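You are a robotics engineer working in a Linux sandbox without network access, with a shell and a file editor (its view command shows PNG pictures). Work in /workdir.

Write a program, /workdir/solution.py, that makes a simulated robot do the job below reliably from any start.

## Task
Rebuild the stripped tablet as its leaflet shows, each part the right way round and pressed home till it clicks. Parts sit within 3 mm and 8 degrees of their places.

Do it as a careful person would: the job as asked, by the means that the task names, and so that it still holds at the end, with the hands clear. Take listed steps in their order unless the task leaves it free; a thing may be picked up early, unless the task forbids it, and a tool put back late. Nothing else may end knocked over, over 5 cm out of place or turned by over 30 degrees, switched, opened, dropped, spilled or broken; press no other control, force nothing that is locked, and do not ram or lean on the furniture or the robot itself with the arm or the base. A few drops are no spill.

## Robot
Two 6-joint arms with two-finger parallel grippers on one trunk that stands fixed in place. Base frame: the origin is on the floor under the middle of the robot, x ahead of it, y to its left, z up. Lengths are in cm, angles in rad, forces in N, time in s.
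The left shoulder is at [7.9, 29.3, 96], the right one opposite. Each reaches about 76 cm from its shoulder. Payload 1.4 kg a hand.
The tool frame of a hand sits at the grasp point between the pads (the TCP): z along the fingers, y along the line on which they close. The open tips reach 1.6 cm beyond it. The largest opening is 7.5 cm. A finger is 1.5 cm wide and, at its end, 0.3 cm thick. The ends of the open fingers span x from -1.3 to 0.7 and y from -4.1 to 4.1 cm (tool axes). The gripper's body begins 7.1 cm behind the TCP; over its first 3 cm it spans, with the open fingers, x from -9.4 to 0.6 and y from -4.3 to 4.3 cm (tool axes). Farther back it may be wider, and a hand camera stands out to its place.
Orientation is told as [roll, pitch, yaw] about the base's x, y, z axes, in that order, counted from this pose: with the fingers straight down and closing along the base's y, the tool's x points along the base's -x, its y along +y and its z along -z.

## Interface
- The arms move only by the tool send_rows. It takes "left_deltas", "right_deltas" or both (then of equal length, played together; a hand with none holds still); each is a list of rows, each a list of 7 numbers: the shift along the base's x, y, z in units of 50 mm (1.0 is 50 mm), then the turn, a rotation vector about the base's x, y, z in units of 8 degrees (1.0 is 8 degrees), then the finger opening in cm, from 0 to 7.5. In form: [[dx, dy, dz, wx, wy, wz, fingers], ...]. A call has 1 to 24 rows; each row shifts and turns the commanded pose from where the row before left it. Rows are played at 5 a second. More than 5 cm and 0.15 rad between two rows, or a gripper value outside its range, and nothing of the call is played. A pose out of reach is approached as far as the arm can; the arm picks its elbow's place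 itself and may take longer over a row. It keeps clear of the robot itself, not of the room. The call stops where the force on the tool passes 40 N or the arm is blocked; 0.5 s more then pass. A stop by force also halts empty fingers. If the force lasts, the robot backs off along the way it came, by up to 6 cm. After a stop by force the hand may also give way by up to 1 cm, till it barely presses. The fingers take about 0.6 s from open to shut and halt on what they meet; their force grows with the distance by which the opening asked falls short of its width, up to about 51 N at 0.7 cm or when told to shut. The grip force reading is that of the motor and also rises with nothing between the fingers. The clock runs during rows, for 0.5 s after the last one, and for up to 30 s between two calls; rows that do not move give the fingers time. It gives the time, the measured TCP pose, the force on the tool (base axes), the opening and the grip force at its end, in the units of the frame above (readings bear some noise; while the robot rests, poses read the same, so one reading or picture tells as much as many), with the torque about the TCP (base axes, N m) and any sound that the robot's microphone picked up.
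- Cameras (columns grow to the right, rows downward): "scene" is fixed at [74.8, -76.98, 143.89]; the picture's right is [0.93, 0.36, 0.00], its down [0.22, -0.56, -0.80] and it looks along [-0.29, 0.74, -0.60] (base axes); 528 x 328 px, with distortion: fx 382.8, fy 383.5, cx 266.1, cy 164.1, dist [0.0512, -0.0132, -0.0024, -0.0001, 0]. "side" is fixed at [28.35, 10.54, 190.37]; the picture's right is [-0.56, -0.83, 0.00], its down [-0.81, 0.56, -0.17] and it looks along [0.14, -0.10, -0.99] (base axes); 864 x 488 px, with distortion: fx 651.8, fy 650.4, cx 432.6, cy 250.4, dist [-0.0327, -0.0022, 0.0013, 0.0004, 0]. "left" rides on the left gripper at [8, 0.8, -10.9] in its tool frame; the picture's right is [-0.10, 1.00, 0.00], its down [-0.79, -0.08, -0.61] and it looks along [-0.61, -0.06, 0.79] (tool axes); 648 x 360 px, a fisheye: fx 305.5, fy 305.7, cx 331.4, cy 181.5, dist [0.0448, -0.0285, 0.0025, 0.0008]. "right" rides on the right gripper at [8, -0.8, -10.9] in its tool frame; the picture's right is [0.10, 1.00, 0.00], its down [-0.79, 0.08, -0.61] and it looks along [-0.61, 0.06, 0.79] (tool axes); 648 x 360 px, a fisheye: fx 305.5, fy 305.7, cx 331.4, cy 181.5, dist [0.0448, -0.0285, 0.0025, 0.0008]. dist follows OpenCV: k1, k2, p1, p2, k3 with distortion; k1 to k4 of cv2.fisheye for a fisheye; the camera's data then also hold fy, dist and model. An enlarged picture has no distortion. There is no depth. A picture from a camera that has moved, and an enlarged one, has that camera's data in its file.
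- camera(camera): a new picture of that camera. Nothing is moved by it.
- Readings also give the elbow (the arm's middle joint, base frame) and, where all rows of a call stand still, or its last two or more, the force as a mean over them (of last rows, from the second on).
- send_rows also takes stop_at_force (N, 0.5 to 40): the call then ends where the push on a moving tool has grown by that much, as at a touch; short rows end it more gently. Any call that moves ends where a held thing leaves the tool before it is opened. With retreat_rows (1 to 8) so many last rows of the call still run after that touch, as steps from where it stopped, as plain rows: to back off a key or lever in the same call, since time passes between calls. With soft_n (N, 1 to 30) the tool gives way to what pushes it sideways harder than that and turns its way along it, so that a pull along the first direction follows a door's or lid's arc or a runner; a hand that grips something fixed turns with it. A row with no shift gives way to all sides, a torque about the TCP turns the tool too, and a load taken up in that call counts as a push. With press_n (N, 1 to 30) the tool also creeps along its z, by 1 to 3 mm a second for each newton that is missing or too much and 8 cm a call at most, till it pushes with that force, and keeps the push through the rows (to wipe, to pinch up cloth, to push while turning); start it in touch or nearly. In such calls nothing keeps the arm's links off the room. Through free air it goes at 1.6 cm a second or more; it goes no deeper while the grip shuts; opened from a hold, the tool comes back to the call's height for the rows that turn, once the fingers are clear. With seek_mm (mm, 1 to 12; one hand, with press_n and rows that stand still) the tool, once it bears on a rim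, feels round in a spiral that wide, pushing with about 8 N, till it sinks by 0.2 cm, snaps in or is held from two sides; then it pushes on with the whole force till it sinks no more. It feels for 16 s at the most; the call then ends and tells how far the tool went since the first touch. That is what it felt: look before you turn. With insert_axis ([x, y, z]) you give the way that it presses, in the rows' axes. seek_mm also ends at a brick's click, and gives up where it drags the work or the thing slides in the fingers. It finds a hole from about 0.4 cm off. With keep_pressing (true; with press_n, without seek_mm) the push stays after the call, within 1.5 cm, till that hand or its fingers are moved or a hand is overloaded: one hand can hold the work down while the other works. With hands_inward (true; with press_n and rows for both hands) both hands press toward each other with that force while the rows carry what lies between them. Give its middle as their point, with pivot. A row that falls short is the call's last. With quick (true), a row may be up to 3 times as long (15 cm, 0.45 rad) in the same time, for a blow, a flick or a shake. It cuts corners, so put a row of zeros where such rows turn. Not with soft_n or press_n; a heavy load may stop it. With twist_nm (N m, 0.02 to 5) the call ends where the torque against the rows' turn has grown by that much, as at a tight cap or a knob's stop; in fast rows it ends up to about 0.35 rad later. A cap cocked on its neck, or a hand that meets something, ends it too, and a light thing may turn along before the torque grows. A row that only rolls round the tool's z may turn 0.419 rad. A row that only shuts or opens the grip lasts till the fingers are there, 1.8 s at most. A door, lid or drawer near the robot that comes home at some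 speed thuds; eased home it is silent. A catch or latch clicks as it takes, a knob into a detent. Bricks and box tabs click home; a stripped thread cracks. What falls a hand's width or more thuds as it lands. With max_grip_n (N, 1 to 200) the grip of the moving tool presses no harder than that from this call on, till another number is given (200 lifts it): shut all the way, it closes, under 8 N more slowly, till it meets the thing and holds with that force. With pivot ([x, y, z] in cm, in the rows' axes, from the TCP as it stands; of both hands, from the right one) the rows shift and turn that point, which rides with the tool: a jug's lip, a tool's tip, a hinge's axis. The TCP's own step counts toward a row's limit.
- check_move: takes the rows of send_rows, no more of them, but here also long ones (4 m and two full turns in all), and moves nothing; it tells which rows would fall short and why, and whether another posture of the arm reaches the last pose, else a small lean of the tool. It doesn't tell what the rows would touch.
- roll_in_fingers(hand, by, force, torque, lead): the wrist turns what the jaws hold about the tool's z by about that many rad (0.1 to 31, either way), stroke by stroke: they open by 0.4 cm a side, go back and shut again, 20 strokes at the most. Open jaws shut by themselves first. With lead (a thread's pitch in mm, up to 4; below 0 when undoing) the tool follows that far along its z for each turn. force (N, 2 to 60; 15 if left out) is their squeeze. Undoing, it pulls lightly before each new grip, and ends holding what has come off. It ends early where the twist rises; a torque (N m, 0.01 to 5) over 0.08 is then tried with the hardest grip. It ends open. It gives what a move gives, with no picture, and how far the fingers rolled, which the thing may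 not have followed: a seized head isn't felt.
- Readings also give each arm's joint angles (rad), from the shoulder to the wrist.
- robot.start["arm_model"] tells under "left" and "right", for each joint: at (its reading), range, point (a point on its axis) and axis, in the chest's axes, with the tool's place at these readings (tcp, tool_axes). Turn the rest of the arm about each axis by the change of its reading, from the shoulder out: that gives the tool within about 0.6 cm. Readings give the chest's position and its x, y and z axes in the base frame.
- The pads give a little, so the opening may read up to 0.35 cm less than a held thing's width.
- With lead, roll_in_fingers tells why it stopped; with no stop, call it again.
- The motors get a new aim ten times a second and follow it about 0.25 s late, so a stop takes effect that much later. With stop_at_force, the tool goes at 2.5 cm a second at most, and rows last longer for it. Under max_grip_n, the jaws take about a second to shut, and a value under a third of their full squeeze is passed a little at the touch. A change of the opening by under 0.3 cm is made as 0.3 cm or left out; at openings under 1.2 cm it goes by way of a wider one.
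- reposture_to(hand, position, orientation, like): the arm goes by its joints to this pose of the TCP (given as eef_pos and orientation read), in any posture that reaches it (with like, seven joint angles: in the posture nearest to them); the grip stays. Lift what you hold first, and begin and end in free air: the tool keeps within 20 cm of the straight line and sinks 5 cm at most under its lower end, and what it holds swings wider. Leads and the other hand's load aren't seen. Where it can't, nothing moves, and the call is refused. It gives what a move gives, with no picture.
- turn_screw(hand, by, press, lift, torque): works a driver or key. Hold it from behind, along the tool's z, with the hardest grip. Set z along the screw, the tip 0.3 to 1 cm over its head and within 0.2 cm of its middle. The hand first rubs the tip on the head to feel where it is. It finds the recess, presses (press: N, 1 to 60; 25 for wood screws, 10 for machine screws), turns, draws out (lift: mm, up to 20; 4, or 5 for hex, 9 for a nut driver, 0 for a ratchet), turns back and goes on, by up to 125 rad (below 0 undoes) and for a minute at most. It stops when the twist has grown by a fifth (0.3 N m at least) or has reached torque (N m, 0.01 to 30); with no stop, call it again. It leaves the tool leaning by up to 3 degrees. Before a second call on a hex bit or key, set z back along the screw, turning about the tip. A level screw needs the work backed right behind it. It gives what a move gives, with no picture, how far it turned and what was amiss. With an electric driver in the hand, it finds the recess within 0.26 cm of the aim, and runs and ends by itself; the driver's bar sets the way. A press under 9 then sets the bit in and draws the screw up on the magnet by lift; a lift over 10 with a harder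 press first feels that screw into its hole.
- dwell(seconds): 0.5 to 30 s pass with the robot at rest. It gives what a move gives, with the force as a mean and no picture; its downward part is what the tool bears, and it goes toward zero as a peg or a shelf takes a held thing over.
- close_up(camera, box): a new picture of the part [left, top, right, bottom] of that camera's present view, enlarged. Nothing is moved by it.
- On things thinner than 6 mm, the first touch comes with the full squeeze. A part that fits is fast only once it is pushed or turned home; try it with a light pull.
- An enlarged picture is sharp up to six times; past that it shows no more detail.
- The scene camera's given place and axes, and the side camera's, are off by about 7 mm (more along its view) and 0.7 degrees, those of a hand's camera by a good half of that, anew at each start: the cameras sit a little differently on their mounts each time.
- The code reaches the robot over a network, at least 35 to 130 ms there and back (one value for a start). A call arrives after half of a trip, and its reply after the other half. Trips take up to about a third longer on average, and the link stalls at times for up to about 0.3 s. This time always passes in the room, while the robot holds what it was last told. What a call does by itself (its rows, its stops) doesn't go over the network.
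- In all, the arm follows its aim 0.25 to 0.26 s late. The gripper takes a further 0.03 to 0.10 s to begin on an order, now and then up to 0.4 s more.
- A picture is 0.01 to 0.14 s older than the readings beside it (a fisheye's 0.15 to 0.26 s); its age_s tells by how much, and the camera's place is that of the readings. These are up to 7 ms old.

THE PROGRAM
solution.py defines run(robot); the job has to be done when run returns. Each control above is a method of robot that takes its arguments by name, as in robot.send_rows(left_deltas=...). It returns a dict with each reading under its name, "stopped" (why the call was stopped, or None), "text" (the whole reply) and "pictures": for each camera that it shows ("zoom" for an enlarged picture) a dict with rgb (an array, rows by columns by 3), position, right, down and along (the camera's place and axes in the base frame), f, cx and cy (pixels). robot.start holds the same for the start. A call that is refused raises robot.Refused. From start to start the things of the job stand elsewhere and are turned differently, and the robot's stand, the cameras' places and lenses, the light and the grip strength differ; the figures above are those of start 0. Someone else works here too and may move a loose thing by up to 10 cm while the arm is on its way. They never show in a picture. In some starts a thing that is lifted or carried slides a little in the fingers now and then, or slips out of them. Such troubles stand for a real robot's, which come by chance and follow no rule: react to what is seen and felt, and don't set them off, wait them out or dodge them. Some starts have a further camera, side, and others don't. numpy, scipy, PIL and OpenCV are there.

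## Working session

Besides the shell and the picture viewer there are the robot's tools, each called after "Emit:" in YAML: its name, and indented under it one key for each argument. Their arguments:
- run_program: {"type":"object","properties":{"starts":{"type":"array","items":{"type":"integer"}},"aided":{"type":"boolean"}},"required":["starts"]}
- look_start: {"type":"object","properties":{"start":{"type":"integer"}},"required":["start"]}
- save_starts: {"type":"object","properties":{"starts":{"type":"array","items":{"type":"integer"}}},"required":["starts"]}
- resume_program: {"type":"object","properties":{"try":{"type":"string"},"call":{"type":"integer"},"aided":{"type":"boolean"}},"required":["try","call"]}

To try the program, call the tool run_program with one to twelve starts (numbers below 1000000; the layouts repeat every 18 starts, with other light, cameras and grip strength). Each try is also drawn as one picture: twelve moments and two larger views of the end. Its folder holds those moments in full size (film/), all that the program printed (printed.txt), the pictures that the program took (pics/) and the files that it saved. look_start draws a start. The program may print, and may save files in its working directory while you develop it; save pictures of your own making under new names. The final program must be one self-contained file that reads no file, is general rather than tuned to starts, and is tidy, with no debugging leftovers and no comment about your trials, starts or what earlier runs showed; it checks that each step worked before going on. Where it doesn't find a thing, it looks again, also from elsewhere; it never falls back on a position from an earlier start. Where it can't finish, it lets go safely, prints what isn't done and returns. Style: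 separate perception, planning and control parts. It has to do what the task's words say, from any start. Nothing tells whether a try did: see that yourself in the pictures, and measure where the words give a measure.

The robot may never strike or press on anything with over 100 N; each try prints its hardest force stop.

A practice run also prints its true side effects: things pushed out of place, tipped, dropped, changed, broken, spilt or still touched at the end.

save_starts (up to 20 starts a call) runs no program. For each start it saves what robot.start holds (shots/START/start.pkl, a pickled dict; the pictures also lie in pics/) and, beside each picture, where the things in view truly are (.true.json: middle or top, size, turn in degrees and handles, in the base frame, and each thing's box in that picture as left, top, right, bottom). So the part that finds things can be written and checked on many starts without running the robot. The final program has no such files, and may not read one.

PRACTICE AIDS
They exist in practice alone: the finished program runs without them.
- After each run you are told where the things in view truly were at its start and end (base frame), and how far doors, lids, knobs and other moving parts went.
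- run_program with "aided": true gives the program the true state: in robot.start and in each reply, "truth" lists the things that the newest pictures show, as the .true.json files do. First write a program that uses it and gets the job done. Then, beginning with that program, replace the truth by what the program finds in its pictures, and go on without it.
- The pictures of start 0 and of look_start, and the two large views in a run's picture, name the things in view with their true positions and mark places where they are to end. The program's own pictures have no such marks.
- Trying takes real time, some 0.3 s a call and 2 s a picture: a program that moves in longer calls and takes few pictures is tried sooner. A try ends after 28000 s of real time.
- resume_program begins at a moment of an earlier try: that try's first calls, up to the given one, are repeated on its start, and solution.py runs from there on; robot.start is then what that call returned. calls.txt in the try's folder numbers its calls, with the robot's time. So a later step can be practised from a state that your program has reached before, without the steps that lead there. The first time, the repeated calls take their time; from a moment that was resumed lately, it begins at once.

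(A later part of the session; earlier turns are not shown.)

```bash
cd /workdir && cat src/30_kinematics.py src/35_planner.py
```

```text
# ============================================================================
# Planning
# ============================================================================

JOINTS = [0, 1, 3, 4, 5, 6]     # the six real joints among the seven readings
DOWN = np.diag([-1.0, 1.0, -1.0])   # the tool's axes with the fingers straight down
OPEN = 7.5                      # the fingers' widest opening
STIFFNESS = np.array([8000, 8000, 8000, 1000, 1000, 1000.0])    # of the joints, in N cm per radian
SIGHT_LINE = np.array([-0.41, 0, 0.91])     # through the middle of the close view, in the hand's axes


class Chain:
    """One arm: a turning base, three joints in its plane, and two at the wrist."""

    def __init__(self, start, side):
        model = start["arm_model"][side]
        chest = pose(start["chest position"], np.array(start["chest axes"]).T)
        self.limits = np.array(model["range"])[JOINTS]
        self.points = apply(chest, np.array(model["point"])[JOINTS])
        self.axes = unit(np.array(model["axis"])[JOINTS] @ chest[:3, :3].T)
        self.tool = chest @ pose(model["tcp"], Rotation.from_matrix(np.array(model["tool_axes"]).T).as_matrix())
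        self.tool, self.points, self.axes = self.frames(-np.array(model["at"])[JOINTS])
        self.wrist = np.array([self.points[5, 0], self.points[4, 1], self.points[4, 2]])
        self.limits[2, 0] = -np.arctan2(*(self.points[3] - self.points[2])[[0, 2]])     # a straight elbow

    def within(self, q, margin):
        """The nearest joint angles that keep a margin from the limits."""
        return np.clip(q, self.limits[:, 0] + margin, self.limits[:, 1] - margin)

    def frames(self, q):
        """The tool's pose and every joint's point and axis at the angles q."""
        T, points, axes = np.eye(4), [], []
        for point, axis, angle in zip(self.points, self.axes, q):
            points.append(apply(T, point))
            axes.append(T[:3, :3] @ axis)
            R = turn(axis * angle)
            T = T @ pose(point - R @ point, R)
        return T @ self.tool, np.array(points), np.array(axes)

    def forward(self, q):
        return self.frames(q)[0]

    def jacobian(self, q):
        """Shift of the TCP and turn of the tool (base axes) per radian of each joint."""
        T, points, axes = self.frames(q)
        return np.vstack([np.cross(axes, T[:3, 3] - points).T, axes.T])

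    def lever(self, q, point):
        """Shift of a point that rides with the tool, per radian of each joint."""
        _, points, axes = self.frames(q)
        return np.cross(axes, point - points).T

    def inverse(self, T):
        """Joint angles for a tool pose, and the room left to the nearest limit:
        cm of stretch, or tenths of a radian at a joint. Below zero it is out of reach."""
        base, shoulder, elbow, forearm = self.points[:4]
        wrist = apply(T @ inv(self.tool), self.wrist)
        azimuth = np.arctan2(wrist[1] - base[1], wrist[0] - base[0])
        plane = turn((0, 0, -azimuth))
        z = plane @ T[:3, 2]
        lean = np.arctan2(z[0], z[2]) % (2 * np.pi)
        span = (plane @ (wrist - base) + base - shoulder
                - (self.wrist[2] - forearm[2]) * np.array([np.sin(lean), 0, np.cos(lean)]))[[0, 2]]
        upper, lower = (elbow - shoulder)[[0, 2]], (forearm - elbow)[[0, 2]]
        a, b, c = (np.linalg.norm(v) for v in (upper, lower, span))
        bend = np.arccos(np.clip((c * c - a * a - b * b) / (2 * a * b), -1, 1))
        q = np.zeros(6)
        q[0] = azimuth * self.axes[0, 2]
        q[1] = np.arctan2(*span) - np.arctan2(b * np.sin(bend), a + b * np.cos(bend))
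        q[2] = bend - np.arctan2(*lower)
        q[3] = lean - q[1] - q[2]
        q[4] = np.arccos(np.clip(z[1] * self.tool[1, 2], -1, 1))
        R = turn((0, 0, azimuth)) @ turn((0, lean, 0)) @ turn(self.axes[4] * q[4])
        q[5] = rotvec(R.T @ T[:3, :3] @ self.tool[:3, :3].T) @ self.axes[5]
        margins = np.minimum(q - self.limits[:, 0], self.limits[:, 1] - q)
        return q, min(a + b - c, 10 * margins.min())

    def solve(self, T):
        """Joint angles that match a pose within reach exactly."""
        q = self.inverse(T)[0]
        for _ in range(2):
            now = self.forward(q)
            error = np.r_[T[:3, 3] - now[:3, 3], rotvec(T[:3, :3] @ now[:3, :3].T)]
            q = q + np.clip(np.linalg.lstsq(self.jacobian(q), error, rcond=1e-5)[0], -0.01, 0.01)
        return q


def leaning(yaw, pitch, spin=0.0):
    """The hand's axes with the fingers leaning by `pitch` towards the direction `yaw`."""
    return turn((0, 0, yaw)) @ turn((0, -pitch, 0)) @ DOWN @ turn((0, 0, spin))


def self_clearance(tool):
    """How far the hand's camera and the wrist stay from the robot's shoulders and platform."""
    x, y, z = apply(tool, CAMERA)
    return min(np.hypot(x - 6, abs(y) - 30) - 13, max(x - 20.5, z - 92), apply(tool, WRIST)[0] - 23)


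Grip = namedtuple("Grip", "cost hand width")    # the hand's pose in the part's frame
Hold = namedtuple("Hold", "cost arm grip pose opening")     # a grip on a part at a pose
Poke = namedtuple("Poke", "cost arm hand tip")  # closed fingers; `tip` is their lowest point in the hand

CAMERA, WRIST = (8.0, 0, -10.9), (-4.4, 0, -16.6)       # in the tool's frame
FINGER_THICKNESS = 0.35
BULK = np.array([(x, side * y, z) for side in (-1, 1) for x, y, z in (
    (0.3, 4.3, -8.7), (-9.9, 4.3, -8.7), (-9.9, 1.4, -8.7), (2, 6.5, -12), (-6, 6.5, -12),
    (11.3, 2.5, -10.2), (11.3, 0.5, -10.2))])
BLADE = np.array([(x, 0, -depth) for depth in (0, 0.4, 1.0, 2.5)
                  for x in np.linspace(0, -FINGER_END - 1.02 * depth, 4)])


def fingertips(hand, opening):
    """Points along the ends of both fingers."""
    return apply(hand, np.vstack([BLADE[:4] + (0, side * (opening / 2 + 0.2), 0) for side in (-1, 1)]))


def grips(kind):
    """Every way of taking a part from above, the handiest first."""
    handling = HANDLING[kind]
    size = handling.size or MODELS[kind].size[:2]
    found = []
    for quarter, degrees in itertools.product(range(4), (0, 10, 20, 28, 34, 38, -10, -20, -30)):
        length, width = size[quarter % 2], size[1 - quarter % 2]
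        if width > OPEN - 1:
            continue
        pitch, yaw = np.radians(degrees), quarter * np.pi / 2
        back = np.interp(degrees, (-30, -20, 0, 10, 20, 35), (0.9, 0.85, 0.5, 0.4, 0.25, 0.08))
        height = handling.tips + FINGER_END * max(0, -np.sin(pitch))
        for offset in (length / 2 - 1) * np.array((0, -0.5, 0.5, -1, 1) if length > 3.4 else (0,)):
            cost = np.interp(degrees, (-30, -10, 0, 10, 20, 28, 38), (4.0, 1.0, 0.1, 0, 0.4, 1.5, 6.0))
            cost += 0.35 * abs(offset) + 0.5 * (width > length + 1)
            hand = pose(turn((0, 0, yaw)) @ (offset - back, 0, height), leaning(yaw, pitch))
            found.append(Grip(cost, hand, width))
    return sorted(found, key=lambda grip: grip.cost)


class Planner:
    """Chooses hands, grips and resting places by what they cost in reach and room."""

    HANDOVER = 4.0      # the cost of laying a part down on the way

    def __init__(self, scene, arms):
        self.scene, self.arms = scene, arms
        self.berth = None       # where the shell is to lie while it is worked on
        self.snags = []         # arms and hand poses with which the present step has gone wrong

    def stretch(self, point):
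        """How far a point is from the nearer shoulder, as seen from above."""
        return min(np.linalg.norm(point[:2] - arm.chain.points[0, :2]) for arm in self.arms)

    def choose_berth(self):
        """Have the shell drawn nearer if its far seats are at the end of the arms' reach."""
        excess = self.stretch(apply(self.scene.mat, (0, 6, 0))) - 52
        self.berth = self.scene.mat @ flat(0, -min(excess, 9.0) if excess > 2 else 0)

    def on_berth(self, model, T):
        """Whether a model at a pose lies in the shell's way to its berth."""
        corners = apply(inv(self.berth) @ T, model.corners)[:, :2]
        return ((corners.min(0) < (12.8, 8)) & (corners.max(0) > (-12.8, -9))).all()

    def stance(self, arm, hand, anchor, skip=()):
        """What it costs an arm to hold its hand at a pose; None if it can't."""
        if arm.chain.inverse(hand @ inv(HAND))[1] < -3:
            return None
        tool = arm.belief.tool(hand, anchor, 1)
        q, room = arm.chain.inverse(tool)
        if room < 0.55 or arm.chain.inverse(lifted(tool, 5))[1] < 0.3 or self_clearance(tool) < 0:
            return None
        bulk = apply(hand, BULK)
        if (bulk[:, 2] - self.scene.ground(bulk, skip)).min() < 0.35:
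            return None
        snags = sum(other is arm and apart(T, hand) < 2.5 and angle_between(T, hand) < 0.3 for other, T in self.snags)
        return (1.2 * max(0, 2.5 - room) + 4 * max(0, 1.5 - room) + 2 * max(0, abs(q[4] - np.pi / 2) - 0.6)
                + 0.15 * abs(q[5]) + 1.5 * snags)

    def finger_room(self, thing, hand, width, floor):
        """How far each finger can stand off a part before it meets something that rises above its floor."""
        offsets = np.arange(0.06, 1.7, 0.12)
        points = np.array([BLADE + (0, side * (width / 2 + offset), 0) for offset in offsets for side in (-1, 1)])
        points = apply(hand, points.reshape(-1, 3))
        ground = self.scene.ground(points, [thing])
        depth = np.where(ground > floor + 0.03, ground - points[:, 2], 0).reshape(len(offsets), -1).max(1)
        return np.r_[offsets[depth > 0.1], 1.8][0] - 0.06 - FINGER_THICKNESS

    def hold(self, arm, thing, grip, T, anchor, picking):
        """The hold of a grip on a thing at the pose T; None if the arm can't get there."""
        cost = self.stance(arm, T @ grip.hand, anchor, [thing])
        if cost is None:
            return None
        floor = T[2, 3] if tilt_of(T) < 0.6 else apply(T, thing.model.skin)[:, 2].min()
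        room = self.finger_room(thing, T @ grip.hand, grip.width, floor + 0.1 * (picking and not thing.firm))
        gap = np.clip(room - 0.2, 0.3, 1.0) if picking else 0.25
        cost += 2 * max(0, (0.9 if picking else 0.6) - room) + 25 * max(0, (0.35 if picking else 0.2) - room)
        return Hold(cost, arm, grip, T, min(OPEN, grip.width + 2 * gap))

    def holds(self, thing, T, anchor, picking, options=None):
        options = options or itertools.product(self.arms, grips(thing.kind))
        return [h for h in (self.hold(arm, thing, grip, T, anchor, picking) for arm, grip in options) if h]

    def landing(self, thing, start, goal, anchor):
        """The best hold with which a grip ends at the goal. A part that is out of
        level reach is put down on its near edge and let fall flat."""
        options = []
        for roll in (0, 0.05, 0.1, 0.15, 0.2, 0.25, 0.3, 0.36):
            drop = start.grip.width * np.sin(roll)
            for side in (-1, 1) if roll else (1,):
                across = unit(start.grip.hand[:3, 1] * (1, 1, 0)) * side
                edge = pose(-across * start.grip.width / 2)
                T = goal @ edge @ pose(rot=turn(np.cross(across, (0, 0, roll)))) @ inv(edge)
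                end = self.hold(start.arm, thing, start.grip, T, anchor, False)
                if end:
                    options.append(end._replace(cost=end.cost + 6 * drop + 12 * roll))
            if options and (not roll or len(options) > 2) or thing.kind != "main board":
                break
        return min(options, key=lambda h: h.cost, default=None)

    def resting_places(self, thing, off_shell, margin=0.7):
        """Level, free places to lay a thing down for a while, with their anchors."""
        shell, model, places = self.scene.bases["shell"], thing.model, []
        if thing.kind == "cover":
            for name, yaw in itertools.product(TRAYS, np.radians(np.arange(0, 360, 30))):
                tray = self.scene.bases[name]
                T = tray.pose @ flat(0, 0, 0, yaw)
                places.append((levelled(T, self.scene.under(model, T, [thing]).max() - 0.7), tray.anchor))
            return places
        spots = [(x, y) for x in range(-24, 25, 4) for y in (-12.5, 12.5)]
        spots += [(x, y) for x in (-21, -17, 17, 21) for y in (-8, -4, 0, 4)]
        spots += [] if off_shell else [(x, -1.2) for x in (-4, 0, 4)]
        pending = apart(shell.pose, self.berth) > 2.5 and not any(t.fixed for t in self.scene.things)
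        for (x, y), yaw in itertools.product(spots, np.radians(np.arange(0, 360, 45))):
            T = (self.berth if pending and off_shell else shell.pose) @ flat(x, y, 0, yaw)
            heights = self.scene.under(model, T, [thing], margin)
            if np.ptp(heights) < 0.05 and heights.min() > MAT_TOP - 0.05 and not (off_shell and heights.max() > MAT_TOP):
                places.append((levelled(T, heights.max()), self.scene.nearest_anchor(T)))
        return places

    def route(self, thing, goal, starts, aside=False):
        """The next leg of a thing's way to the goal as (one of the holds to start with, hold at
        its end, the end's anchor, whether that is the goal); None if no hand can take it."""
        shell = self.scene.bases["shell"].anchor
        starts = sorted((s._replace(cost=s.cost + s.grip.cost) for s in starts), key=lambda h: h.cost)
        best, bound = None, np.inf
        for start in () if aside else starts:
            end = self.landing(thing, start, goal, shell) if start.cost < bound else None
            if end and start.cost + end.cost < bound:
                best, bound = (start, end, shell, True), start.cost + end.cost
        if not starts or bound < starts[0].cost + self.HANDOVER:
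            return best
        lasts = [self.landing(thing, Hold(0, arm, grip, None, None), goal, shell)
                 for arm, grip in itertools.product(self.arms, grips(thing.kind))]
        lasts = sorted((h._replace(cost=h.cost + h.grip.cost) for h in lasts if h), key=lambda h: h.cost)
        for T, anchor in self.resting_places(thing, aside or thing.kind == "battery"):
            if not thing.holder and apart(T, thing.pose) < 3 and abs(wrap(yaw_of(T) - yaw_of(thing.pose))) < 0.4:
                continue
            onward = self.cheapest(thing, lasts, T, anchor, True, 20)
            rest = onward[0] if onward else 25 + 4 * abs(wrap(yaw_of(T) - yaw_of(goal))) + 0.2 * T[0, 3]
            rest += self.HANDOVER + 0.03 * apart(T, goal)
            first = self.cheapest(thing, starts, T, anchor, False, bound - rest)
            if first:
                best, bound = (*first[1:], anchor, False), first[0] + rest
        return best

    def cheapest(self, thing, holds, T, anchor, picking, bound):
        """Of holds sorted by cost, the one whose grip also does best at T, as (cost, it, its hold at T)."""
        best = None
        for hold in holds:
            if hold.cost >= bound:
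                break
            other = self.hold(hold.arm, thing, hold.grip, T, anchor, picking)
            if other and hold.cost + other.cost < bound:
                bound = hold.cost + other.cost
                best = bound, hold, other
        return best

    def rescues(self, thing):
        """Every hold on a toppled part that closes along one of its level edges."""
        T, model, holds = thing.pose, thing.model, []
        if thing.kind == "motor":
            T = T @ flat(0, 0, 0, np.arctan2(T[2, 1], T[2, 0]))
        floor = apply(T, model.skin)[:, 2].min()
        for k, side, degrees, arm in itertools.product((0, 1), (-1, 1), (-26, -13, 0, 13, 26, 33, 38), self.arms):
            across, along = side * T[:3, k], T[:3, 1 - k]
            if abs(across[2]) > 0.55 or model.size[k] > OPEN - 1:
                continue
            down = unit(np.cross(across, np.cross(across, (0, 0, 1))))
            R = np.c_[np.cross(across, down), across, down] @ turn((0, -np.radians(degrees), 0))
            tip = np.average(BLADE[:4], 0, np.exp(-BLADE[:4] @ R[2] / 0.1))
            for offset in (0, -1, 1)[:3 if model.size[1 - k] > 2.5 else 1]:
                spot = apply(T, model.middle) + along * offset * min(3.5, 0.8 * model.size[1 - k] / 2 - 0.4)
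                spot[2] = max(spot[2] - 0.35, floor + 0.5 * abs(across[2]) * model.size[k])
                grip = Grip(4 * abs(across[2]) + (degrees / 45) ** 2, inv(thing.pose) @ pose(spot - R @ tip, R), model.size[k])
                holds.append(self.hold(arm, thing, grip, thing.pose, thing.anchor, True))
        return [hold._replace(cost=hold.cost + hold.grip.cost) for hold in holds if hold]

    def releases(self, thing, start, turning):
        """The leans at which a held part, if let go, falls the right way up or at least onto its
        side, or else stays as it lay, as (cost, lean, the hand's height over the ground)."""
        model, part = thing.model, inv(start.grip.hand)
        across = np.argmax(np.abs(start.grip.hand[:2, 1]))
        tipping = np.arctan2(model.size[2], model.size[1 - across])     # on its side, it stands a lean of this much
        for pitch in np.radians(np.arange(-84, 85, 4)):
            R = pose(rot=leaning(0, pitch))
            lowest = apply(R @ part, model.skin)[:, 2].min()
            height = max(-lowest, 0.1 - apply(R, BLADE)[:, 2].min(), 1.2 - apply(R, BULK)[:, 2].min())
            tilt, fall = tilt_of(R @ part), height + lowest
            if not turning:
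                yield 8 * abs(tilt - tilt_of(thing.pose)) + 8 * fall, pitch, height
            elif tilt < np.pi / 2 - tipping - 0.25:
                yield 1.5 * tilt + 2 * fall + 0.1 * height, pitch, height
            elif abs(tilt - np.pi / 2) < tipping - 0.1 and tilt_of(thing.pose) > 2.2:
                yield 7 + 8 * fall, pitch, height

    def righting(self, thing, turning):
        """How to turn a toppled part back, or without turning to lay it where that is easier, as (hold
        on it, the hand's pose to let it go at, anchor); None if there is no way."""
        plans = sorted(((start.cost + cost, start, pitch, height) for start in self.rescues(thing)
                        for cost, pitch, height in self.releases(thing, start, turning)), key=lambda plan: plan[0])
        places = [(T, anchor) for T, anchor in self.resting_places(thing, True, 2.0)]
        places = list({tuple(T[:2, 3].round()): (T, anchor) for T, anchor in places}.values())
        best, bound = None, np.inf
        for cost, start, pitch, height in plans[:80]:
            for (T, anchor), yaw in itertools.product(places, np.radians(np.arange(0, 360, 30))):
                stretch = np.linalg.norm(T[:2, 3] - start.arm.chain.points[0, :2])
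                total = cost + 0.03 * apart(T, thing.pose) + 0.15 * max(0, abs(stretch - 40) - 7)
                hands = [pose(T[:3, 3] + (0, 0, height), leaning(yaw, pitch))]
                hands += [] if turning else [pose(T[:3, 3] + (0, 0, 0.1), leaning(yaw, np.radians(38)))]
                for hand in hands:
                    stance = self.stance(start.arm, hand, anchor, [thing]) if total < bound - 0.3 else None
                    total += np.inf if stance is None else stance
                if total < bound:
                    best, bound = (start, hands[0], anchor), total
        return best

    def poke(self, thing, point, force, prefer=None, shift=(0, 0, 0)):
        """The best way to put closed fingers on a point of a thing, push down and then
        move by a shift; None if there is none."""
        options = []
        for arm, degrees, swing, spin in itertools.product(
                self.arms, (0, 10, 20, 28, 34, 40, 46, 52, 58, 62), (0, -0.4, 0.4), np.radians(np.arange(-90, 91, 30))):
            outward = point - arm.chain.points[0]
            R = leaning(np.arctan2(outward[1], outward[0]) + swing, np.radians(degrees), spin)
            ends = np.array([(x, y, 0) for x in (0, -FINGER_END) for y in (-0.33, 0.33)])
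            tip = np.average(ends, 0, np.exp(-ends @ R[2] / 0.05))
            hand = pose(point - R @ tip, R)
            cost = (degrees / 20) ** 2 + abs(swing) + 0.4 * abs(spin) + 0.04 * np.hypot(*outward[:2])
            options.append(Poke(cost + 1.5 * (arm is not prefer), arm, hand, tip))
        best = None
        for option in sorted(options, key=lambda o: o.cost):
            if best and option.cost >= best.cost:
                break
            cost = self.stance(option.arm, option.hand, thing.anchor)
            if cost is None or any(shift) and self.stance(option.arm, pose(shift) @ option.hand, thing.anchor) is None:
                continue
            chain = option.arm.chain
            q = chain.inverse(option.arm.belief.tool(option.hand, thing.anchor, 1))[0]
            aim = chain.forward(q - force * chain.lever(q, point)[2] / STIFFNESS)
            blade = apply(option.hand, np.vstack([BLADE + (0, y, 0) for y in (-0.5, 0.5)]))
            cost += option.cost + 10 * max(0, (self.scene.ground(blade, [thing]) - blade[:, 2]).max() + 0.05)
            cost += max(0, -self_clearance(aim)) + 5 * max(0, -chain.inverse(aim)[1])
            if best is None or cost < best.cost:
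                best = option._replace(cost=cost)
        return best

    def haul(self, thing):
        """The slide over free ground after which a thing is easiest to take, as (cost, shift)."""
        model, options = thing.model, [(np.inf, None)]
        floor = self.scene.under(model, thing.pose, [thing]).max()
        for angle in np.radians(np.arange(0, 360, 20)):
            for distance in np.arange(1.5, 16, 1.5):
                shift = distance * np.array([np.cos(angle), np.sin(angle), 0])
                T = pose(shift) @ thing.pose
                heights = self.scene.under(model, T, [thing], 0.2 * min(distance - 1.5, 2))
                if heights.max() > floor + 0.05 or heights.min() < min(floor, MAT_TOP) - 0.05 and shift[0] > -1 or T[0, 3] < self.berth[0, 3] - 4:
                    break
                T = levelled(T, np.percentile(heights, 72))
                starts = self.holds(thing, T, thing.anchor, True) if distance > 2 else []
                cost = min((h.cost + h.grip.cost for h in starts), default=0.5 * self.stretch(T[:3, 3]) - 10)
                fall = max(0, apply(thing.pose, model.skin)[:, 2].min() - T[2, 3])
                options.append((cost + 0.25 * distance + (2 if model.radius > 4 else 15) * fall, shift))
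        return min(options, key=lambda option: option[0])

    def post(self, eye):
        """A hand pose beside the shell from which it sees in under a cover that the other hand holds."""
        shell, side, options = self.scene.bases["shell"], np.sign(eye.chain.points[0, 1]), []
        for swing, degrees, distance in itertools.product((0.55, 0.3, 0, -0.3), (26, 18, 32), (36, 42)):
            R = leaning(yaw_of(shell.pose) + (swing if side > 0 else np.pi - swing), np.radians(degrees))
            hand = pose(apply(shell.pose, (-4 * side, 0, 0)) - R @ (eye.mount[:3, 3] + distance * SIGHT_LINE), R)
            cost = self.stance(eye, hand, shell.anchor)
            if cost is not None:
                options.append((cost - 2 * abs(swing) + abs(degrees - 26) / 8 + distance / 6, hand))
        if not options:
            raise Setback("nowhere to look from")
        return min(options, key=lambda option: option[0])[1]

    def vantage(self, point, anchor, distance, arms=None, normal=(0, 0, 0)):
        """An arm and a hand pose from which a point shows in the middle of the close view,
        and a face with the given normal shows broadly."""
        best = None
        for arm, degrees, yaw, extra in itertools.product(
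                arms or self.arms, (0, -12, 12, 24, 33), np.radians(np.arange(-120, 121, 20)), (0, 6, 12, 18, 26, 36)):
            R = leaning(yaw, np.radians(degrees))
            cost = (degrees / 14) ** 2 + extra / 5 - 14 * abs(R @ SIGHT_LINE @ normal)
            cost += 0.02 * np.linalg.norm(point[:2] - arm.chain.points[0, :2]) + 0.5 * arm.parked
            if best and cost >= best[0]:
                continue
            hand = pose(point - R @ (arm.mount[:3, 3] + (distance + extra) * SIGHT_LINE), R)
            stance = self.stance(arm, hand, anchor)
            if stance is not None and (best is None or cost + stance < best[0]):
                best = cost + stance, arm, hand
        return best and best[1:]
```

```bash
cd /workdir && cat src/40_arm.py
```

```text
# ============================================================================
# Control
# ============================================================================

PLAY = np.array([0.010, 0.028, 0.015, 0.019, 0.019, 0.014])     # how far a sliding joint trails its aim
BACKLASH = np.array([0.0027, 0, 0, 0, 0, 0])                    # how far a link may stay behind its motor
SHOULDER = np.eye(6)[1]                                         # the joint that raises and lowers the arm
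CLOSE_VIEW = [200, 10, 460, 200]                                # the fingertips and what lies round them


class Arm:
    """One arm, steered joint by joint so that each joint's friction can be made up for."""

    def __init__(self, robot, side):
        self.robot, self.side = robot, side
        self.chain = Chain(robot.start, side)
        self.belief = Belief(self.chain)
        self.q = None
        self.read(robot.start)
        self.command, self.aim, self.opening = self.tool, self.q, OPEN
        self.told_mount = inv(self.tool) @ Picture(robot.start["pictures"][side]).told
        self.mount = inv(HAND) @ self.told_mount
        self.play = np.array([PLAY, PLAY])      # going up, going down
        self.parked, self.clicks, self.pops = False, 0, 0

    # -- readings

    def read(self, reply):
        """Joint angles, sharpened by the finer reading of the tool's pose."""
        q, position, angles, self.width = (np.array(reply[f"{self.side}_{name}"], float)
                                           for name in ("joint angles", "eef_pos", "orientation", "width"))
        q, R = q[JOINTS], Rotation.from_euler("xyz", angles).as_matrix() @ DOWN
        now, scale = self.chain.forward(q), np.repeat([0.1, 1.0], 3)
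        error = np.r_[position - now[:3, 3], rotvec(R @ now[:3, :3].T)] * scale
        J = self.chain.jacobian(q) * scale[:, None]
        self.update(q + np.linalg.solve(J.T @ J + np.eye(6), J.T @ error))

    def update(self, q):
        self.q = q if self.q is None else np.clip(self.q, q - BACKLASH, q + BACKLASH)
        self.tool = self.chain.forward(self.q)

    def hand(self, anchor):
        return self.belief.hand(self.q, anchor)

    def camera(self, anchor):
        return self.hand(anchor) @ self.mount

    def picture(self, view=CLOSE_VIEW):
        picture = Picture(self.robot.close_up(camera=self.side, box=view)["pictures"]["zoom"])
        self.update(self.chain.solve(picture.told @ inv(self.told_mount)))
        hide_hand(picture, self.mount, self.width)
        return picture

    def lever(self, anchor, point):
        """Shift of a point (in the hand's frame) per radian of each joint."""
        wrist = apply(inv(self.chain.tool @ HAND), self.chain.wrist)
        reach = self.hand(anchor)[:3, :3] @ (point - wrist)
        return self.chain.lever(self.q, apply(self.tool @ HAND, wrist) + reach)

    # -- raw motion

    def play_rows(self, rows, **options):
        """Returns what cut the rows short, if anything did."""
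        try:
            reply = self.robot.send_rows(**{f"{self.side}_deltas": rows}, **options)
        except self.robot.Refused as refusal:
            return str(refusal)
        self.read(reply)
        lines = reply["text"].splitlines()
        sounds = [line for line in lines if line.startswith("heard")]
        self.clicks += sum("snap" in sound or "click" in sound for sound in sounds)
        self.pops += sum("pop" in sound for sound in sounds)
        [LOG("   HEARD", line) for line in lines if "heard" in line]  # DEV
        return reply["stopped"] or next((line for line in lines if "out of reach" in line), None)

    def send(self, aims, **options):
        """Play joint aims, one a row."""
        rows, stride = [], 2.95 if options.get("quick") else 0.98
        aims = self.chain.within(aims, 0.015)
        for aim in aims:
            T = self.chain.forward(aim)
            shift, spin = T[:3, 3] - self.command[:3, 3], rotvec(T[:3, :3] @ self.command[:3, :3].T)
            count = int(max(np.linalg.norm(shift) / 5, np.linalg.norm(spin) / 0.15) / stride) + 1
            rows += [(np.r_[shift / 5, np.degrees(spin) / 8] / count).tolist() + [self.opening]] * count
            self.command = T
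        self.aim = aims[-1]
        before = self.q  # DEV
        for first in range(0, len(rows), 24):
            trouble = self.play_rows(rows[first:first + 24], **options)
            if trouble:
                self.recover()
                raise Setback(trouble)
        MOTION(self, before, aims)  # DEV

    def recover(self):
        """After a stop the command is lost: draw back and set it anew."""
        for _ in range(3):
            outward = (self.tool[:3, 3] - self.chain.points[0]) * (1, 1, 0)
            away = unit(unit(outward) * np.clip((38 - np.linalg.norm(outward)) / 25, -0.6, 0.6) + (0, 0, 1))
            self.play_rows([[*(0.25 * away).tolist(), 0, 0, 0, self.opening]] * 4)
            if self.reposture(self.chain.within(self.chain.inverse(pose(away) @ self.tool)[0], 0.15)):
                return
        self.command = self.tool

    def reposture(self, q):
        """Go to joint angles in one swing; this also tells where the command stands."""
        T = self.chain.forward(q)
        angles = Rotation.from_matrix(T[:3, :3] @ DOWN).as_euler("xyz")
        try:
            reply = self.robot.reposture_to(hand=self.side, position=T[:3, 3].tolist(), orientation=angles.tolist(),
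                                            like=np.insert(self.q, 2, 0).tolist())
        except self.robot.Refused:
            return False
        self.read(reply)
        self.aim, self.command = q, T
        return not reply["stopped"]

    def synchronise(self):
        """Set the command anew: hard pushes and the other arm's stops shift it unannounced."""
        self.reposture(self.chain.within(self.rest(), 0.03))

    def fingers(self, opening, **options):
        """Open or shut the fingers, in a row of their own so that it lasts till they are there."""
        if np.abs(self.rest() - self.aim).max() > 0.003:
            self.relax()
        self.opening = float(np.clip(opening, 0, OPEN))
        self.send([self.aim], **options)

    # -- motion that makes up for friction

    def lead(self, direction):
        """How far the aim must run ahead of joints that are to move that way, or to stay."""
        return np.where(direction > 0, self.play[0], np.where(direction < 0, -self.play[1], (self.play[0] - self.play[1]) / 2))

    def rest(self):
        """The aim at which no joint is urged either way."""
        return self.q + self.lead(np.zeros(6))

    def follow(self, path, load=None):
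        """Move through joint angles, one a row, and come to rest at the last.
        `load` is added to the aims; without one the move also measures the friction."""
        path = np.array([self.q, *path])
        direction, aims, run = np.zeros(6), [], np.zeros(6)
        for k in range(1, len(path)):
            ahead = path[min(k + 2, len(path) - 1)] - path[k - 1]
            turning = np.where(np.abs(ahead) > 0.003, np.sign(ahead), direction)
            run = np.where(turning == direction, run, 0) + np.abs(path[k] - path[k - 1])
            direction = turning
            aims.append(path[k] + self.lead(direction) + (0 if load is None else load))
        self.send(aims + aims[-1:])
        if load is None:
            self.learn(direction * (run > 0.015))

    def learn(self, direction):
        """Take note of how far the joints that have just slid freely stay behind their aims."""
        lag = np.clip((self.aim - self.q) * direction, 0.2 * PLAY, 2.5 * PLAY)
        for row, way in enumerate((1, -1)):
            self.play[row] += np.where(direction == way, 0.35 * (lag - self.play[row]), 0)

    def line(self, start, end, pace):
        """Joint angles from start to end, eased, with the tool's height changing evenly
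        and its camera clear of the robot."""
        A, B = self.chain.forward(start), self.chain.forward(end)
        length = max(np.linalg.norm(B[:3, 3] - A[:3, 3]) / pace, np.abs(end - start).max() / 0.11)
        path = []
        for share in np.linspace(0, 1, int(1.25 * length) + 3)[1:-1]:
            share = 0.5 * share + 0.25 * (1 - np.cos(np.pi * share))
            T = self.chain.forward(start + share * (end - start))
            T[2, 3] = A[2, 3] + share * (B[2, 3] - A[2, 3])
            T[:2, 3] += unit(T[:2, 3] - self.chain.points[0, :2]) * max(0, -1 - self_clearance(T))
            path.append(self.chain.inverse(T)[0])
        return path + [end]

    def glide(self, goal, pace=1.5, load=None):
        self.follow(self.line(self.q, goal, pace), load)

    def travel(self, above, goal, pace=4.0):
        """Straight up to one posture and across to another."""
        rise = self.line(self.q, above, 2.0) if np.abs(above - self.q).max() > 0.004 else []
        self.follow(rise + self.line(above, goal, pace))

    def nudge(self, steps):
        """Turn stuck wrist joints by a few milliradians with short pulses."""
        if np.abs(steps).max() > 0.024:
            steps = steps * (np.abs(steps) > 0.008)
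            return self.follow([self.q + steps / 2, self.q + steps])
        way, count = np.sign(steps) * (np.abs(steps) > 0.0008), int(np.abs(steps).max() / 0.008) + 1
        self.send([self.q + self.lead(way) + way * (0.007 + 2.8 * np.abs(steps) / count), self.rest()] * count)

    def sink(self, depth, touching=False):
        """Lower the tool (or raise it) by the shoulder alone, while friction holds the other joints.
        Unless it may be touching something, it goes on till it has got there. Returns how far it sank."""
        rate, height = -self.chain.jacobian(self.q)[2, 1], self.tool[2, 3]
        goal, way = self.q[1] + depth / rate, np.sign(depth / rate) * SHOULDER
        for _ in range(1 if touching else 4):
            start, run = self.q + self.lead(way), (goal - self.q[1]) * SHOULDER
            start += way * max(0, way @ (self.aim - start))
            before, count = self.q, int(abs(run[1] * rate) / 0.35) + 2
            self.send([start + run * min(1, k / count) for k in range(1, count + 2)])
            if not touching and way @ (self.q - before) > 0.004:
                self.learn(way)
            if (goal - self.q[1]) * way[1] * abs(rate) < 0.12 + 0.15 * abs(depth):
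                break
        self.relax()
        return height - self.tool[2, 3]

    def dwell(self, seconds):
        self.read(self.robot.dwell(seconds=seconds))

    def relax(self):
        """Take the urge off the joints, so that none slips on later."""
        self.send([self.rest()])

    def ramp(self, aim, count):
        self.send([self.aim + (aim - self.aim) * min(1, k / count) for k in range(1, count + 2)])
```

```bash
cd /workdir && cat src/50_skills.py
```

```text
Tolerance = namedtuple("Tolerance", "along across height tilt yaw")     # across is the way the fingers close
WIDE_VIEW = [150, 0, 510, 220]
PARKING = 26, 48, 96            # x, distance from the middle, z


class Skills:
    """What the hands can do with a thing, each under the eye of their cameras."""

    def __init__(self, robot):
        self.scene = Scene()
        self.arms = [Arm(robot, side) for side in ("left", "right")]
        self.planner = Planner(self.scene, self.arms)
        self.errand = None      # the arm that set out last, and the hand's pose that it made for

    @property
    def shell(self):
        return self.scene.bases["shell"].anchor

    def other(self, arm):
        return self.arms[arm is self.arms[0]]

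    # -- getting about

    def park(self, arm):
        x, y, z = PARKING
        y *= np.sign(arm.chain.points[0, 1])
        arm.synchronise()
        above = lifted(arm.tool, np.clip(86 - arm.tool[2, 3], 0, 8))
        arm.travel(arm.chain.solve(above), arm.chain.solve(pose((x, y, z), leaning(np.sign(y) * 0.7, 0))))
        arm.parked = True

    def load(self, arm):
        return next((thing for thing in self.scene.things if thing.holder is arm), None)

    def cruising_height(self, arm, here, hand, anchor):
        """How high the fingertips must be for the hand and its load to pass over all between two poses."""
        load = self.load(arm)
        body = [BULK, *(BLADE + (0, side * (max(arm.width, arm.opening) / 2 + 0.5), 0) for side in (-1, 1))]
        body = np.vstack(body + ([apply(load.local, load.model.skin[::3])] if load else []))
        start, end = (arm.belief.joints(lifted(T, 3), anchor) for T in (here, hand))
        height = MAT_TOP + 1.0
        for q in np.linspace(start, end, int(np.abs(end - start).max() / 0.06 + apart(here, hand) / 3) + 2):
            T = arm.belief.hand(q, anchor)
            points = apply(T, body)
            height = max(height, T[2, 3] + (self.scene.ceiling(points, 2.2) - points[:, 2]).max())
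        return height + (1.3 + 0.06 * load.model.radius if load else 2.5)

    def surface(self, arm, anchor):
        """Raise the fingertips over whatever lies between them."""
        tips = arm.hand(anchor)[None, :3, 3]
        depth = self.scene.ceiling(tips, 0.5)[0] + 0.3 - tips[0, 2]
        if depth > 0:
            arm.sink(-depth - 0.4)

    def go(self, arm, hand, anchor, opening, alone=True):
        """Take the hand to a pose, low over whatever is on the way."""
        self.errand = arm, hand
        if alone and not self.other(arm).parked:
            self.park(self.other(arm))
        arm.synchronise()
        if abs(opening - arm.opening) > 0.3:
            self.surface(arm, anchor)
        arm.opening = opening
        here, arm.parked = arm.hand(anchor), False
        if apart(here, hand) > 2.5 or angle_between(here, hand) > 0.3:
            height = self.cruising_height(arm, here, hand, anchor)
            ends = [lifted(T, max(0, height - T[2, 3])) for T in (here, hand)]
            arm.travel(*(arm.belief.joints(T, anchor) for T in ends), 2.8 if self.load(arm) else 4.0)
            if hand[2, 3] > height - 0.3:
                return
        elif hand[2, 3] > here[2, 3] + 1:
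            return arm.travel(*(arm.belief.joints(T, anchor) for T in (lifted(here, hand[2, 3] - here[2, 3]), hand)))
        self.glide(arm, hand, anchor)

    def glide(self, arm, hand, anchor):
        tool = arm.belief.tool(hand, anchor)
        if arm.chain.inverse(tool)[1] < 0.3:
            raise Setback("out of reach")
        arm.glide(arm.chain.solve(tool))

    def servo(self, arm, anchor, look, target, point, tolerance, hover=0.0, tries=14):
        """Look and step till a point of the hand (in its own frame) is where target() wants it.
        With `hover` it ends that much higher, on the arc along which the shoulder will lower it."""
        gain, last = np.ones(6), np.zeros(6)
        for count in range(tries + 1):
            look()
            tool = arm.belief.tool(target(), anchor, q=arm.q)
            if arm.chain.inverse(tool)[1] < 0.3:
                raise Setback("out of reach")
            goal, lever = arm.chain.solve(tool), arm.lever(anchor, point)
            spin = arm.chain.jacobian(arm.q)[3:]
            if np.linalg.norm(np.r_[lever[:2], 8 * spin] @ (goal - arm.q)) > (2.8 if hover else 1.2):
                raise Setback("the work is not where it was")
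            across = unit(arm.tool[:3, 1] * (1, 1, 0))
            weights = np.vstack([np.cross(across, (0, 0, 1)) @ lever / tolerance.along, across @ lever / tolerance.across,
                                 spin[:2] / tolerance.tilt, spin[2] / tolerance.yaw])
            if hover:
                weights -= np.outer(weights[:, 1], lever[2] / lever[2, 1])
            error, excess = weights @ (goal - arm.q), lever[2] @ (arm.q - goal) - hover
            LOG("      servo", (error * (tolerance.along, tolerance.across, tolerance.tilt, tolerance.tilt, tolerance.yaw)).round(3), "z %.2f" % excess, "|e| %.1f" % np.linalg.norm(error))  # DEV
            level = abs(excess) < tolerance.height * (1 + 0.04 * count)
            if np.linalg.norm(error) < 1.2 + 0.05 * count and level or count == tries:
                return
            steps, wrist = np.zeros(6), weights[:, 3:]
            steps[3:] = np.linalg.solve(wrist.T @ wrist + 100 * np.eye(3), wrist.T @ error)
            if np.linalg.norm(error - weights @ steps) > 0.9 + 0.04 * count or abs(excess) > 1.5:
                goal[1] += hover / lever[2, 1]
                arm.glide(goal)
                gain, last = np.ones(6), np.zeros(6)
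                if np.abs(arm.q - goal).max() > 0.08:
                    raise Setback("the hand has met something")
            elif not level:
                sunk = arm.sink(excess)
                if hover and excess > 0.5 and sunk < 0.2 * excess:
                    raise Setback("the hand has met something")
            else:
                stuck = (steps * last > 0) & (np.abs(steps) > 0.6 * np.abs(last))
                gain, last = np.where(stuck, np.minimum(1.6 * gain, 3.0), 1.0), steps
                arm.nudge(steps + np.clip((gain - 1) * steps, -0.005, 0.005))

    # -- looking

    def view(self, arm, anchor, reach, skip=(), box=CLOSE_VIEW, limit=2.5):
        """Take a picture and tell the arm where it is. Returns the picture and whether the anchor showed.
        A surprise is looked at twice, as the arm may have been swaying. If it stays and is beyond
        the limit, it is the anchor that has moved."""
        jumps = []
        while len(jumps) < 2:
            picture = arm.picture(box)
            sighting = self.scene.sight(arm, picture, anchor, skip, reach)
            if sighting is None:
                return picture, False
            (hand, covariance), believed = sighting, arm.hand(anchor)
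            jumps.append((hand - believed)[:2, 3])
            jump, doubt = np.linalg.norm(jumps[-1]), arm.belief.doubt(arm.q, anchor)[:2].max()
            if jump < 3 * doubt:
                break
            LOG("   JUMP", unstep(inv(believed) @ hand), "doubt %.2f" % doubt)  # DEV
            arm.dwell(0.7)
        else:
            sway = np.linalg.norm(jumps[1] - jumps[0])
            covariance = covariance + np.diag(np.repeat([sway, sway / 25], 3) ** 2)
            jump = max(0, jump - 2 * sway)
            anchor.jolt(jump)
        if arm.belief.knows(anchor) and jump + 8 * abs(yaw_of(hand @ inv(believed))) > limit * (1 + doubt):
            self.scene.move_anchor(anchor, believed @ inv(hand) @ anchor.pose, 1.0)
            raise Setback("the shell or a tray has moved")
        arm.belief.note(arm.q, anchor, hand, covariance)
        return picture, True

    def observe(self, arm, thing, reach=3.0, sure=False):
        """Take a picture and update where a lying thing is, and the hand with it. Returns how well it showed.
        One that doesn't show is looked for, unless it is sure to be where it was."""
        picture, grounded = self.view(arm, thing.anchor, reach, [thing])
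        score, local, firm = self.scene.track(arm, picture, thing, grounded)
        if score < 0.6 and not sure:
            thing.lost = True
            found = self.scene.hunt(picture, arm.camera(thing.anchor), thing, thing.pose[:3, 3], 4.0, score < 0.45)
            if found and found[0][0] > max(0.55, score + 0.1):
                thing.rest(thing.anchor, found[0][1], False)
                score, local, firm = self.scene.track(arm, picture, thing, grounded)
            if score < 0.45:
                raise Setback(f"the {thing.kind} is not where it was")
        if score > 0.45:
            thing.local, thing.firm, thing.lost = local, firm, False
        return score

    def inspect(self, arm, thing):
        """Take a picture and update where the hand is, and a held thing in it."""
        self.check_grip(arm, thing)
        picture, _ = self.view(arm, thing.anchor, 4.0 * (thing.kind != "cover"))
        result = self.scene.measure(arm, picture, thing, thing.grasped, (0.08, 0.08, 0.02, 0.02, 0.02, 0.04), 0.2)
        if result.score < 0.6 or misfit(thing.model, result.pose, thing.grasped) > 0.12:
            loose = self.scene.measure(arm, picture, thing, thing.grasped, (0.5, 0.5, 0.15, 0.15, 0.15, 0.1), 0.9)
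            if loose.score > max(0.45, result.score + 0.03):
                LOG("   SLID", unstep(inv(thing.grasped) @ loose.pose))  # DEV
                result, thing.grasped = loose, loose.pose
        if result.score > 0.45:
            thing.local = result.pose

    def watch(self, arm, thing):
        """Update where the cover is, which hides the shell from the hand above it, by the other hand's view."""
        eye = self.other(arm)
        if eye.parked:
            self.go(eye, self.planner.post(eye), self.shell, OPEN, alone=False)
            eye.relax()
        picture, _ = self.view(eye, self.shell, 3.0)

        def best_fit(guesses):
            return max((self.scene.measure(eye, picture, thing, inv(self.shell.pose) @ T, (1, 1, 0.5, 0.05, 0.05, 0.05), slack)
                        for T in guesses for slack in (0.4, 1.5)), key=lambda r: r.score)

        result = best_fit([thing.pose])
        if result.score < 0.55:
            yaws = yaw_of(thing.pose) + np.linspace(-0.2, 0.2, 5)
            found = search(picture, eye.camera(self.shell), [(thing.model, np.eye(4))], thing.pose[:3, 3], 8, yaws, 3)
            result = best_fit([thing.pose] + [T for _, T in found])
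        if result.score < 0.4:
            raise Setback(f"the {thing.kind} does not show")
        if thing.holder:
            noise = np.diag(np.repeat([0.01, 0.001], 3) ** 2)
            arm.belief.note(arm.q, self.shell, self.shell.pose @ result.pose @ inv(thing.local), noise)
        else:
            thing.local = result.pose
        LOG("   watch", unstep(result.pose), TRUTH(thing))  # DEV
        return result.score

    def check_grip(self, arm, thing):
        if abs(arm.width - thing.width) > 0.3:
            arm.fingers(0)
        if arm.width < min(HANDLING[thing.kind].size or thing.model.size[:2]) - 0.55:
            thing.rest(thing.anchor, levelled(thing.pose, MAT_TOP), False)
            thing.lost = True
            raise Setback(f"the {thing.kind} is not in the fingers")

    def look_at(self, point, anchor, distance, box=CLOSE_VIEW, **choice):
        """Take a hand to where it sees a point. Returns the arm, its picture and whether the anchor showed."""
        vantage = self.planner.vantage(point, anchor, distance, **choice)
        if vantage is None:
            raise Setback("nowhere to look from")
        arm, hand = vantage
        self.go(arm, hand, anchor, OPEN)
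        return arm, *self.view(arm, anchor, 11.0, box=box)

    # -- handling

    def pick(self, hold, thing):
        """Close the fingers on a thing, and find how it sits in them."""
        arm, grip, anchor, model = hold.arm, hold.grip, thing.anchor, thing.model
        planned = hold.pose @ grip.hand
        hover, gap = thing.top - apply(planned, BLADE[:4])[:, 2].min() + 0.5, (hold.opening - grip.width) / 2
        middle = np.array([-FINGER_END / 2, 0, 0])

        def target():
            swing = turn((0, 0, yaw_of(thing.pose @ inv(hold.pose))))
            return pose(apply(thing.pose @ inv(hold.pose), planned[:3, 3]), swing @ planned[:3, :3])

        def look(reach=3.0):
            self.observe(arm, thing, reach)
            if misfit(model, thing.pose, hold.pose) > 2.0 or tilt_of(thing.pose @ inv(hold.pose)) > 0.22:
                raise Setback(f"the {thing.kind} has moved")

        self.go(arm, lifted(target(), hover + 3), anchor, hold.opening)
        look(11.0)
        now = self.planner.hold(arm, thing, grip, thing.pose, anchor, True)
        if now is None or now.cost > hold.cost + 3:
            raise Setback(f"the {thing.kind} can't be taken as planned")
        self.glide(arm, lifted(target(), hover), anchor)
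        tilt, along = min(0.06, 0.15 / grip.width), 0.12 if thing.kind == "motor" else 0.2
        self.servo(arm, anchor, look, target, middle, Tolerance(along, min(0.2, 0.4 * gap), 0.3, tilt, 0.04), hover)
        excess, tips = arm.hand(anchor)[2, 3] - target()[2, 3], fingertips(target(), hold.opening)
        if (self.scene.ground(tips, [thing]) - tips[:, 2]).max() > -0.08:
            arm.sink(excess + 0.35, True)     # a thin part on flat ground is taken with the tips on that ground
        else:
            arm.sink(excess)
            self.servo(arm, anchor, look, lambda: lifted(target(), -0.09), middle,
                       Tolerance(1.6 * along, 0.25, 0.2, 2 * tilt, 0.08), tries=5)
        self.close(arm, thing, hold)
        arm.sink(-0.9)
        self.check_grip(arm, thing)

    def close(self, arm, thing, hold):
        arm.fingers(0, max_grip_n=40 if thing.kind == "cover" else 22)
        try:
            if abs(arm.width - hold.grip.width + 0.1) > 0.4:
                raise Setback(f"the fingers missed the {thing.kind}")
            hand = arm.hand(thing.anchor)
            across = unit(hand[:3, 1] * (1, 1, 0))
            centred = pose(across * (across @ (hand[:3, 3] - thing.pose[:3, 3]))) @ thing.pose
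            thing.rest(thing.anchor, centred, thing.firm)
            self.observe(arm, thing, sure=True)
        except Setback:
            arm.fingers(hold.opening)
            arm.sink(-1.5)
            raise
        thing.local = thing.grasped = inv(arm.hand(thing.anchor)) @ thing.pose
        thing.holder, thing.width = arm, arm.width
        LOG("   closed w %.2f" % arm.width, "tips at", inv(thing.local)[:3, 3])  # DEV

    def place(self, hold, thing, anchor, allowed, watched=False):
        """Put a held thing down at the hold's pose, with no corner farther off than allowed."""
        arm, model = hold.arm, thing.model
        thing.anchor, floor = anchor, apply(hold.pose, model.corners)[:, 2].min()
        tips = fingertips(hold.pose @ inv(thing.local), arm.width)
        drop = np.clip((self.scene.ground(tips) - tips[:, 2]).max(), 0, 0.5)    # the fingertips land first by so much
        goal, hover = lifted(hold.pose, drop), 0.5 + 0.03 * model.radius
        tolerance = Tolerance(0.45 * allowed, 0.45 * allowed, 0.22, min(0.05, max(0.2, 0.4 * allowed) / model.radius),
                              0.4 * allowed / model.radius)

        def target():
            return goal @ inv(thing.local)

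        def gap():
            return apply(thing.pose, model.corners)[:, 2].min() - floor - drop

        def look():
            self.watch(arm, thing) if watched else self.inspect(arm, thing)

        if watched:
            self.inspect(arm, thing)
        doubt = arm.belief.doubt(arm.belief.joints(target(), anchor), anchor)[2]
        self.go(arm, lifted(target(), hover + (4.5 if watched else min(2.5, 1.2 + 3 * doubt))), anchor, 0.0)
        look()
        self.glide(arm, lifted(target(), hover), anchor)
        for attempt in range(5):
            self.servo(arm, anchor, look, target, thing.local[:3, 3], tolerance, hover)
            for _ in range(3):
                arm.sink(gap() + 0.13 + 1.5 * arm.belief.doubt(arm.q, anchor)[2], True)
                look()
                LOG("   landed", unstep(inv(goal) @ thing.pose), "gap %.2f drop %.2f" % (gap(), drop))  # DEV
                if gap() < 0.13:
                    break
            if misfit(model, thing.pose, goal) < allowed * (1 + 0.1 * attempt):
                break
            if attempt < 4:
                arm.sink(gap() - hover)
        T = levelled(thing.pose, floor)
        arm.fingers(hold.opening)
        thing.rest(anchor, T, thing.kind != "cover")
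        anchor.jolt(0.1)
        arm.sink(HANDLING[thing.kind].tips - model.high[2] - 0.9)
        self.watch(arm, thing) if watched else self.observe(arm, thing)
        LOG("   lies", unstep(inv(levelled(goal, floor)) @ thing.pose))  # DEV
        return arm

    def turn_back(self, thing, hold, hand, anchor):
        """Take a toppled part, turn the hand to a pose low over the mat and let it go there."""
        arm = hold.arm
        self.pick(hold, thing)
        thing.anchor = anchor
        self.go(arm, lifted(hand, 2.5), anchor, 0.0)
        self.inspect(arm, thing)
        self.glide(arm, lifted(hand, 0.8), anchor)
        arm.sink(1.0, True)
        self.check_grip(arm, thing)
        thing.rest(anchor, thing.pose, False)
        thing.lost = True
        arm.fingers(arm.width + 1.5)
        arm.sink(-2.5)

    def touch(self, poke, thing, point, look, precision):
        """Set closed fingers lightly on a point of a thing."""
        arm, anchor = poke.arm, thing.anchor
        offset = pose(-point()) @ poke.hand

        def target():
            return pose(point()) @ offset

        near = apart(arm.hand(anchor), target()) < 2.5
        if near:
            self.surface(arm, anchor)
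            arm.fingers(0)
        self.go(arm, lifted(target(), 0.8 if near else 3.0), anchor, 0.0)
        if not near:
            look()
            self.glide(arm, lifted(target(), 0.8), anchor)
        self.servo(arm, anchor, look, target, poke.tip, Tolerance(precision, precision, 0.45, 0.1, 0.2), 0.8)
        arm.sink(arm.hand(anchor)[2, 3] - target()[2, 3] + 0.35, True)
        return -arm.lever(anchor, poke.tip)[2] / STIFFNESS      # the aim's offset for each newton downwards

    def press(self, thing, spot, forces, prefer):
        """Push a thing down at a spot in short, ever firmer strokes till it clicks."""
        def point():
            return apply(thing.pose, (*spot, thing.model.height(np.array([spot], float))[0]))

        def look():
            self.view(poke.arm, thing.anchor, 3.0)

        poke = self.planner.poke(thing, point(), max(forces), prefer)
        if poke is None:
            raise Setback(f"the {thing.kind} is out of reach")
        arm, clicks = poke.arm, poke.arm.clicks
        newton = self.touch(poke, thing, point, look, min(0.3, 0.15 * thing.model.size[:2].min()))
        base = arm.q + arm.lead(SHOULDER)
        arm.ramp(base + 5 * newton, 2)
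        for force in forces:
            if arm.clicks > clicks:
                break
            aims = [base + share * newton for share in (0.5 * force, force, force, force, 0.5 * force, 5)]
            arm.send(aims, quick=True)
            LOG("   pushed", force, "lag %.1f" % np.linalg.norm(arm.chain.forward(aims[1])[:3, 3] - arm.tool[:3, 3]), "tip", apply(inv(thing.pose) @ arm.hand(thing.anchor), poke.tip))  # DEV
        arm.ramp(arm.rest(), 2)
        arm.sink(-1.2)
        thing.anchor.jolt(0.4)
        return arm

    def slide(self, thing, choices, shift, force, look):
        """Move a thing along under a fingertip, set on the handiest spot of the first
        choice that has any within reach. Returns the arm and how far the fingertip went."""
        for spots in choices:
            spots = np.c_[spots, thing.model.height(np.array(spots, float))]
            pokes = [(self.planner.poke(thing, apply(thing.pose, spot), force, shift=shift), spot) for spot in spots]
            poke, spot = min(pokes, key=lambda item: item[0].cost if item[0] else np.inf)
            if poke:
                break
        else:
            raise Setback(f"the {thing.kind} is out of reach")
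        arm, anchor = poke.arm, thing.anchor
        LOG("   slide", thing.kind, arm.side, "spot", spot, "shift", shift, "pitch %.0f" % np.degrees(tilt_of(poke.hand @ pose(rot=DOWN))))  # DEV
        newton = self.touch(poke, thing, lambda: apply(thing.pose, spot), lambda: look(arm), 0.35)
        start = arm.hand(anchor)
        goal = arm.belief.joints(pose(shift) @ start, anchor)
        drag = 0.5 * unit(shift) @ arm.lever(anchor, poke.tip) / STIFFNESS      # against the friction on the ground
        arm.ramp(arm.q + arm.lead(SHOULDER) + force * newton, 3)
        arm.glide(goal, 0.6, force * (newton + drag))
        for _ in range(3):
            went = (apply(arm.hand(anchor), poke.tip) - apply(start, poke.tip))
            LOG("   went", went, "hand turned", rotvec(arm.hand(anchor)[:3, :3] @ start[:3, :3].T), "lag", arm.aim - arm.q)  # DEV
            if np.linalg.norm(shift - went) < 0.8:
                break
            arm.ramp(arm.aim + goal - arm.q, 4)
        went = (apply(arm.hand(anchor), poke.tip) - apply(start, poke.tip)) * (1, 1, 0)
        arm.ramp(arm.rest(), 2)
        arm.sink(-2.0)
        return arm, went

    def drag(self, thing, shift):
        """Slide a loose thing to where it can be taken."""
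        grid = np.array(list(itertools.product((-1, 0, 1), repeat=2)))
        choices = [np.unique(grid * np.maximum(thing.model.size[:2] / 2 - inset, 0), axis=0) for inset in (1.3, 0.55)]
        arm, went = self.slide(thing, choices, shift, 6, lambda arm: self.observe(arm, thing))
        thing.rest(thing.anchor, pose(went) @ thing.pose, False)
        thing.shifts += 1
        self.observe(arm, thing)
        LOG("   dragged to", thing.pose[:3, 3], "yaw %.0f tilt %.0f" % (np.degrees(yaw_of(thing.pose)), np.degrees(tilt_of(thing.pose))))  # DEV
```

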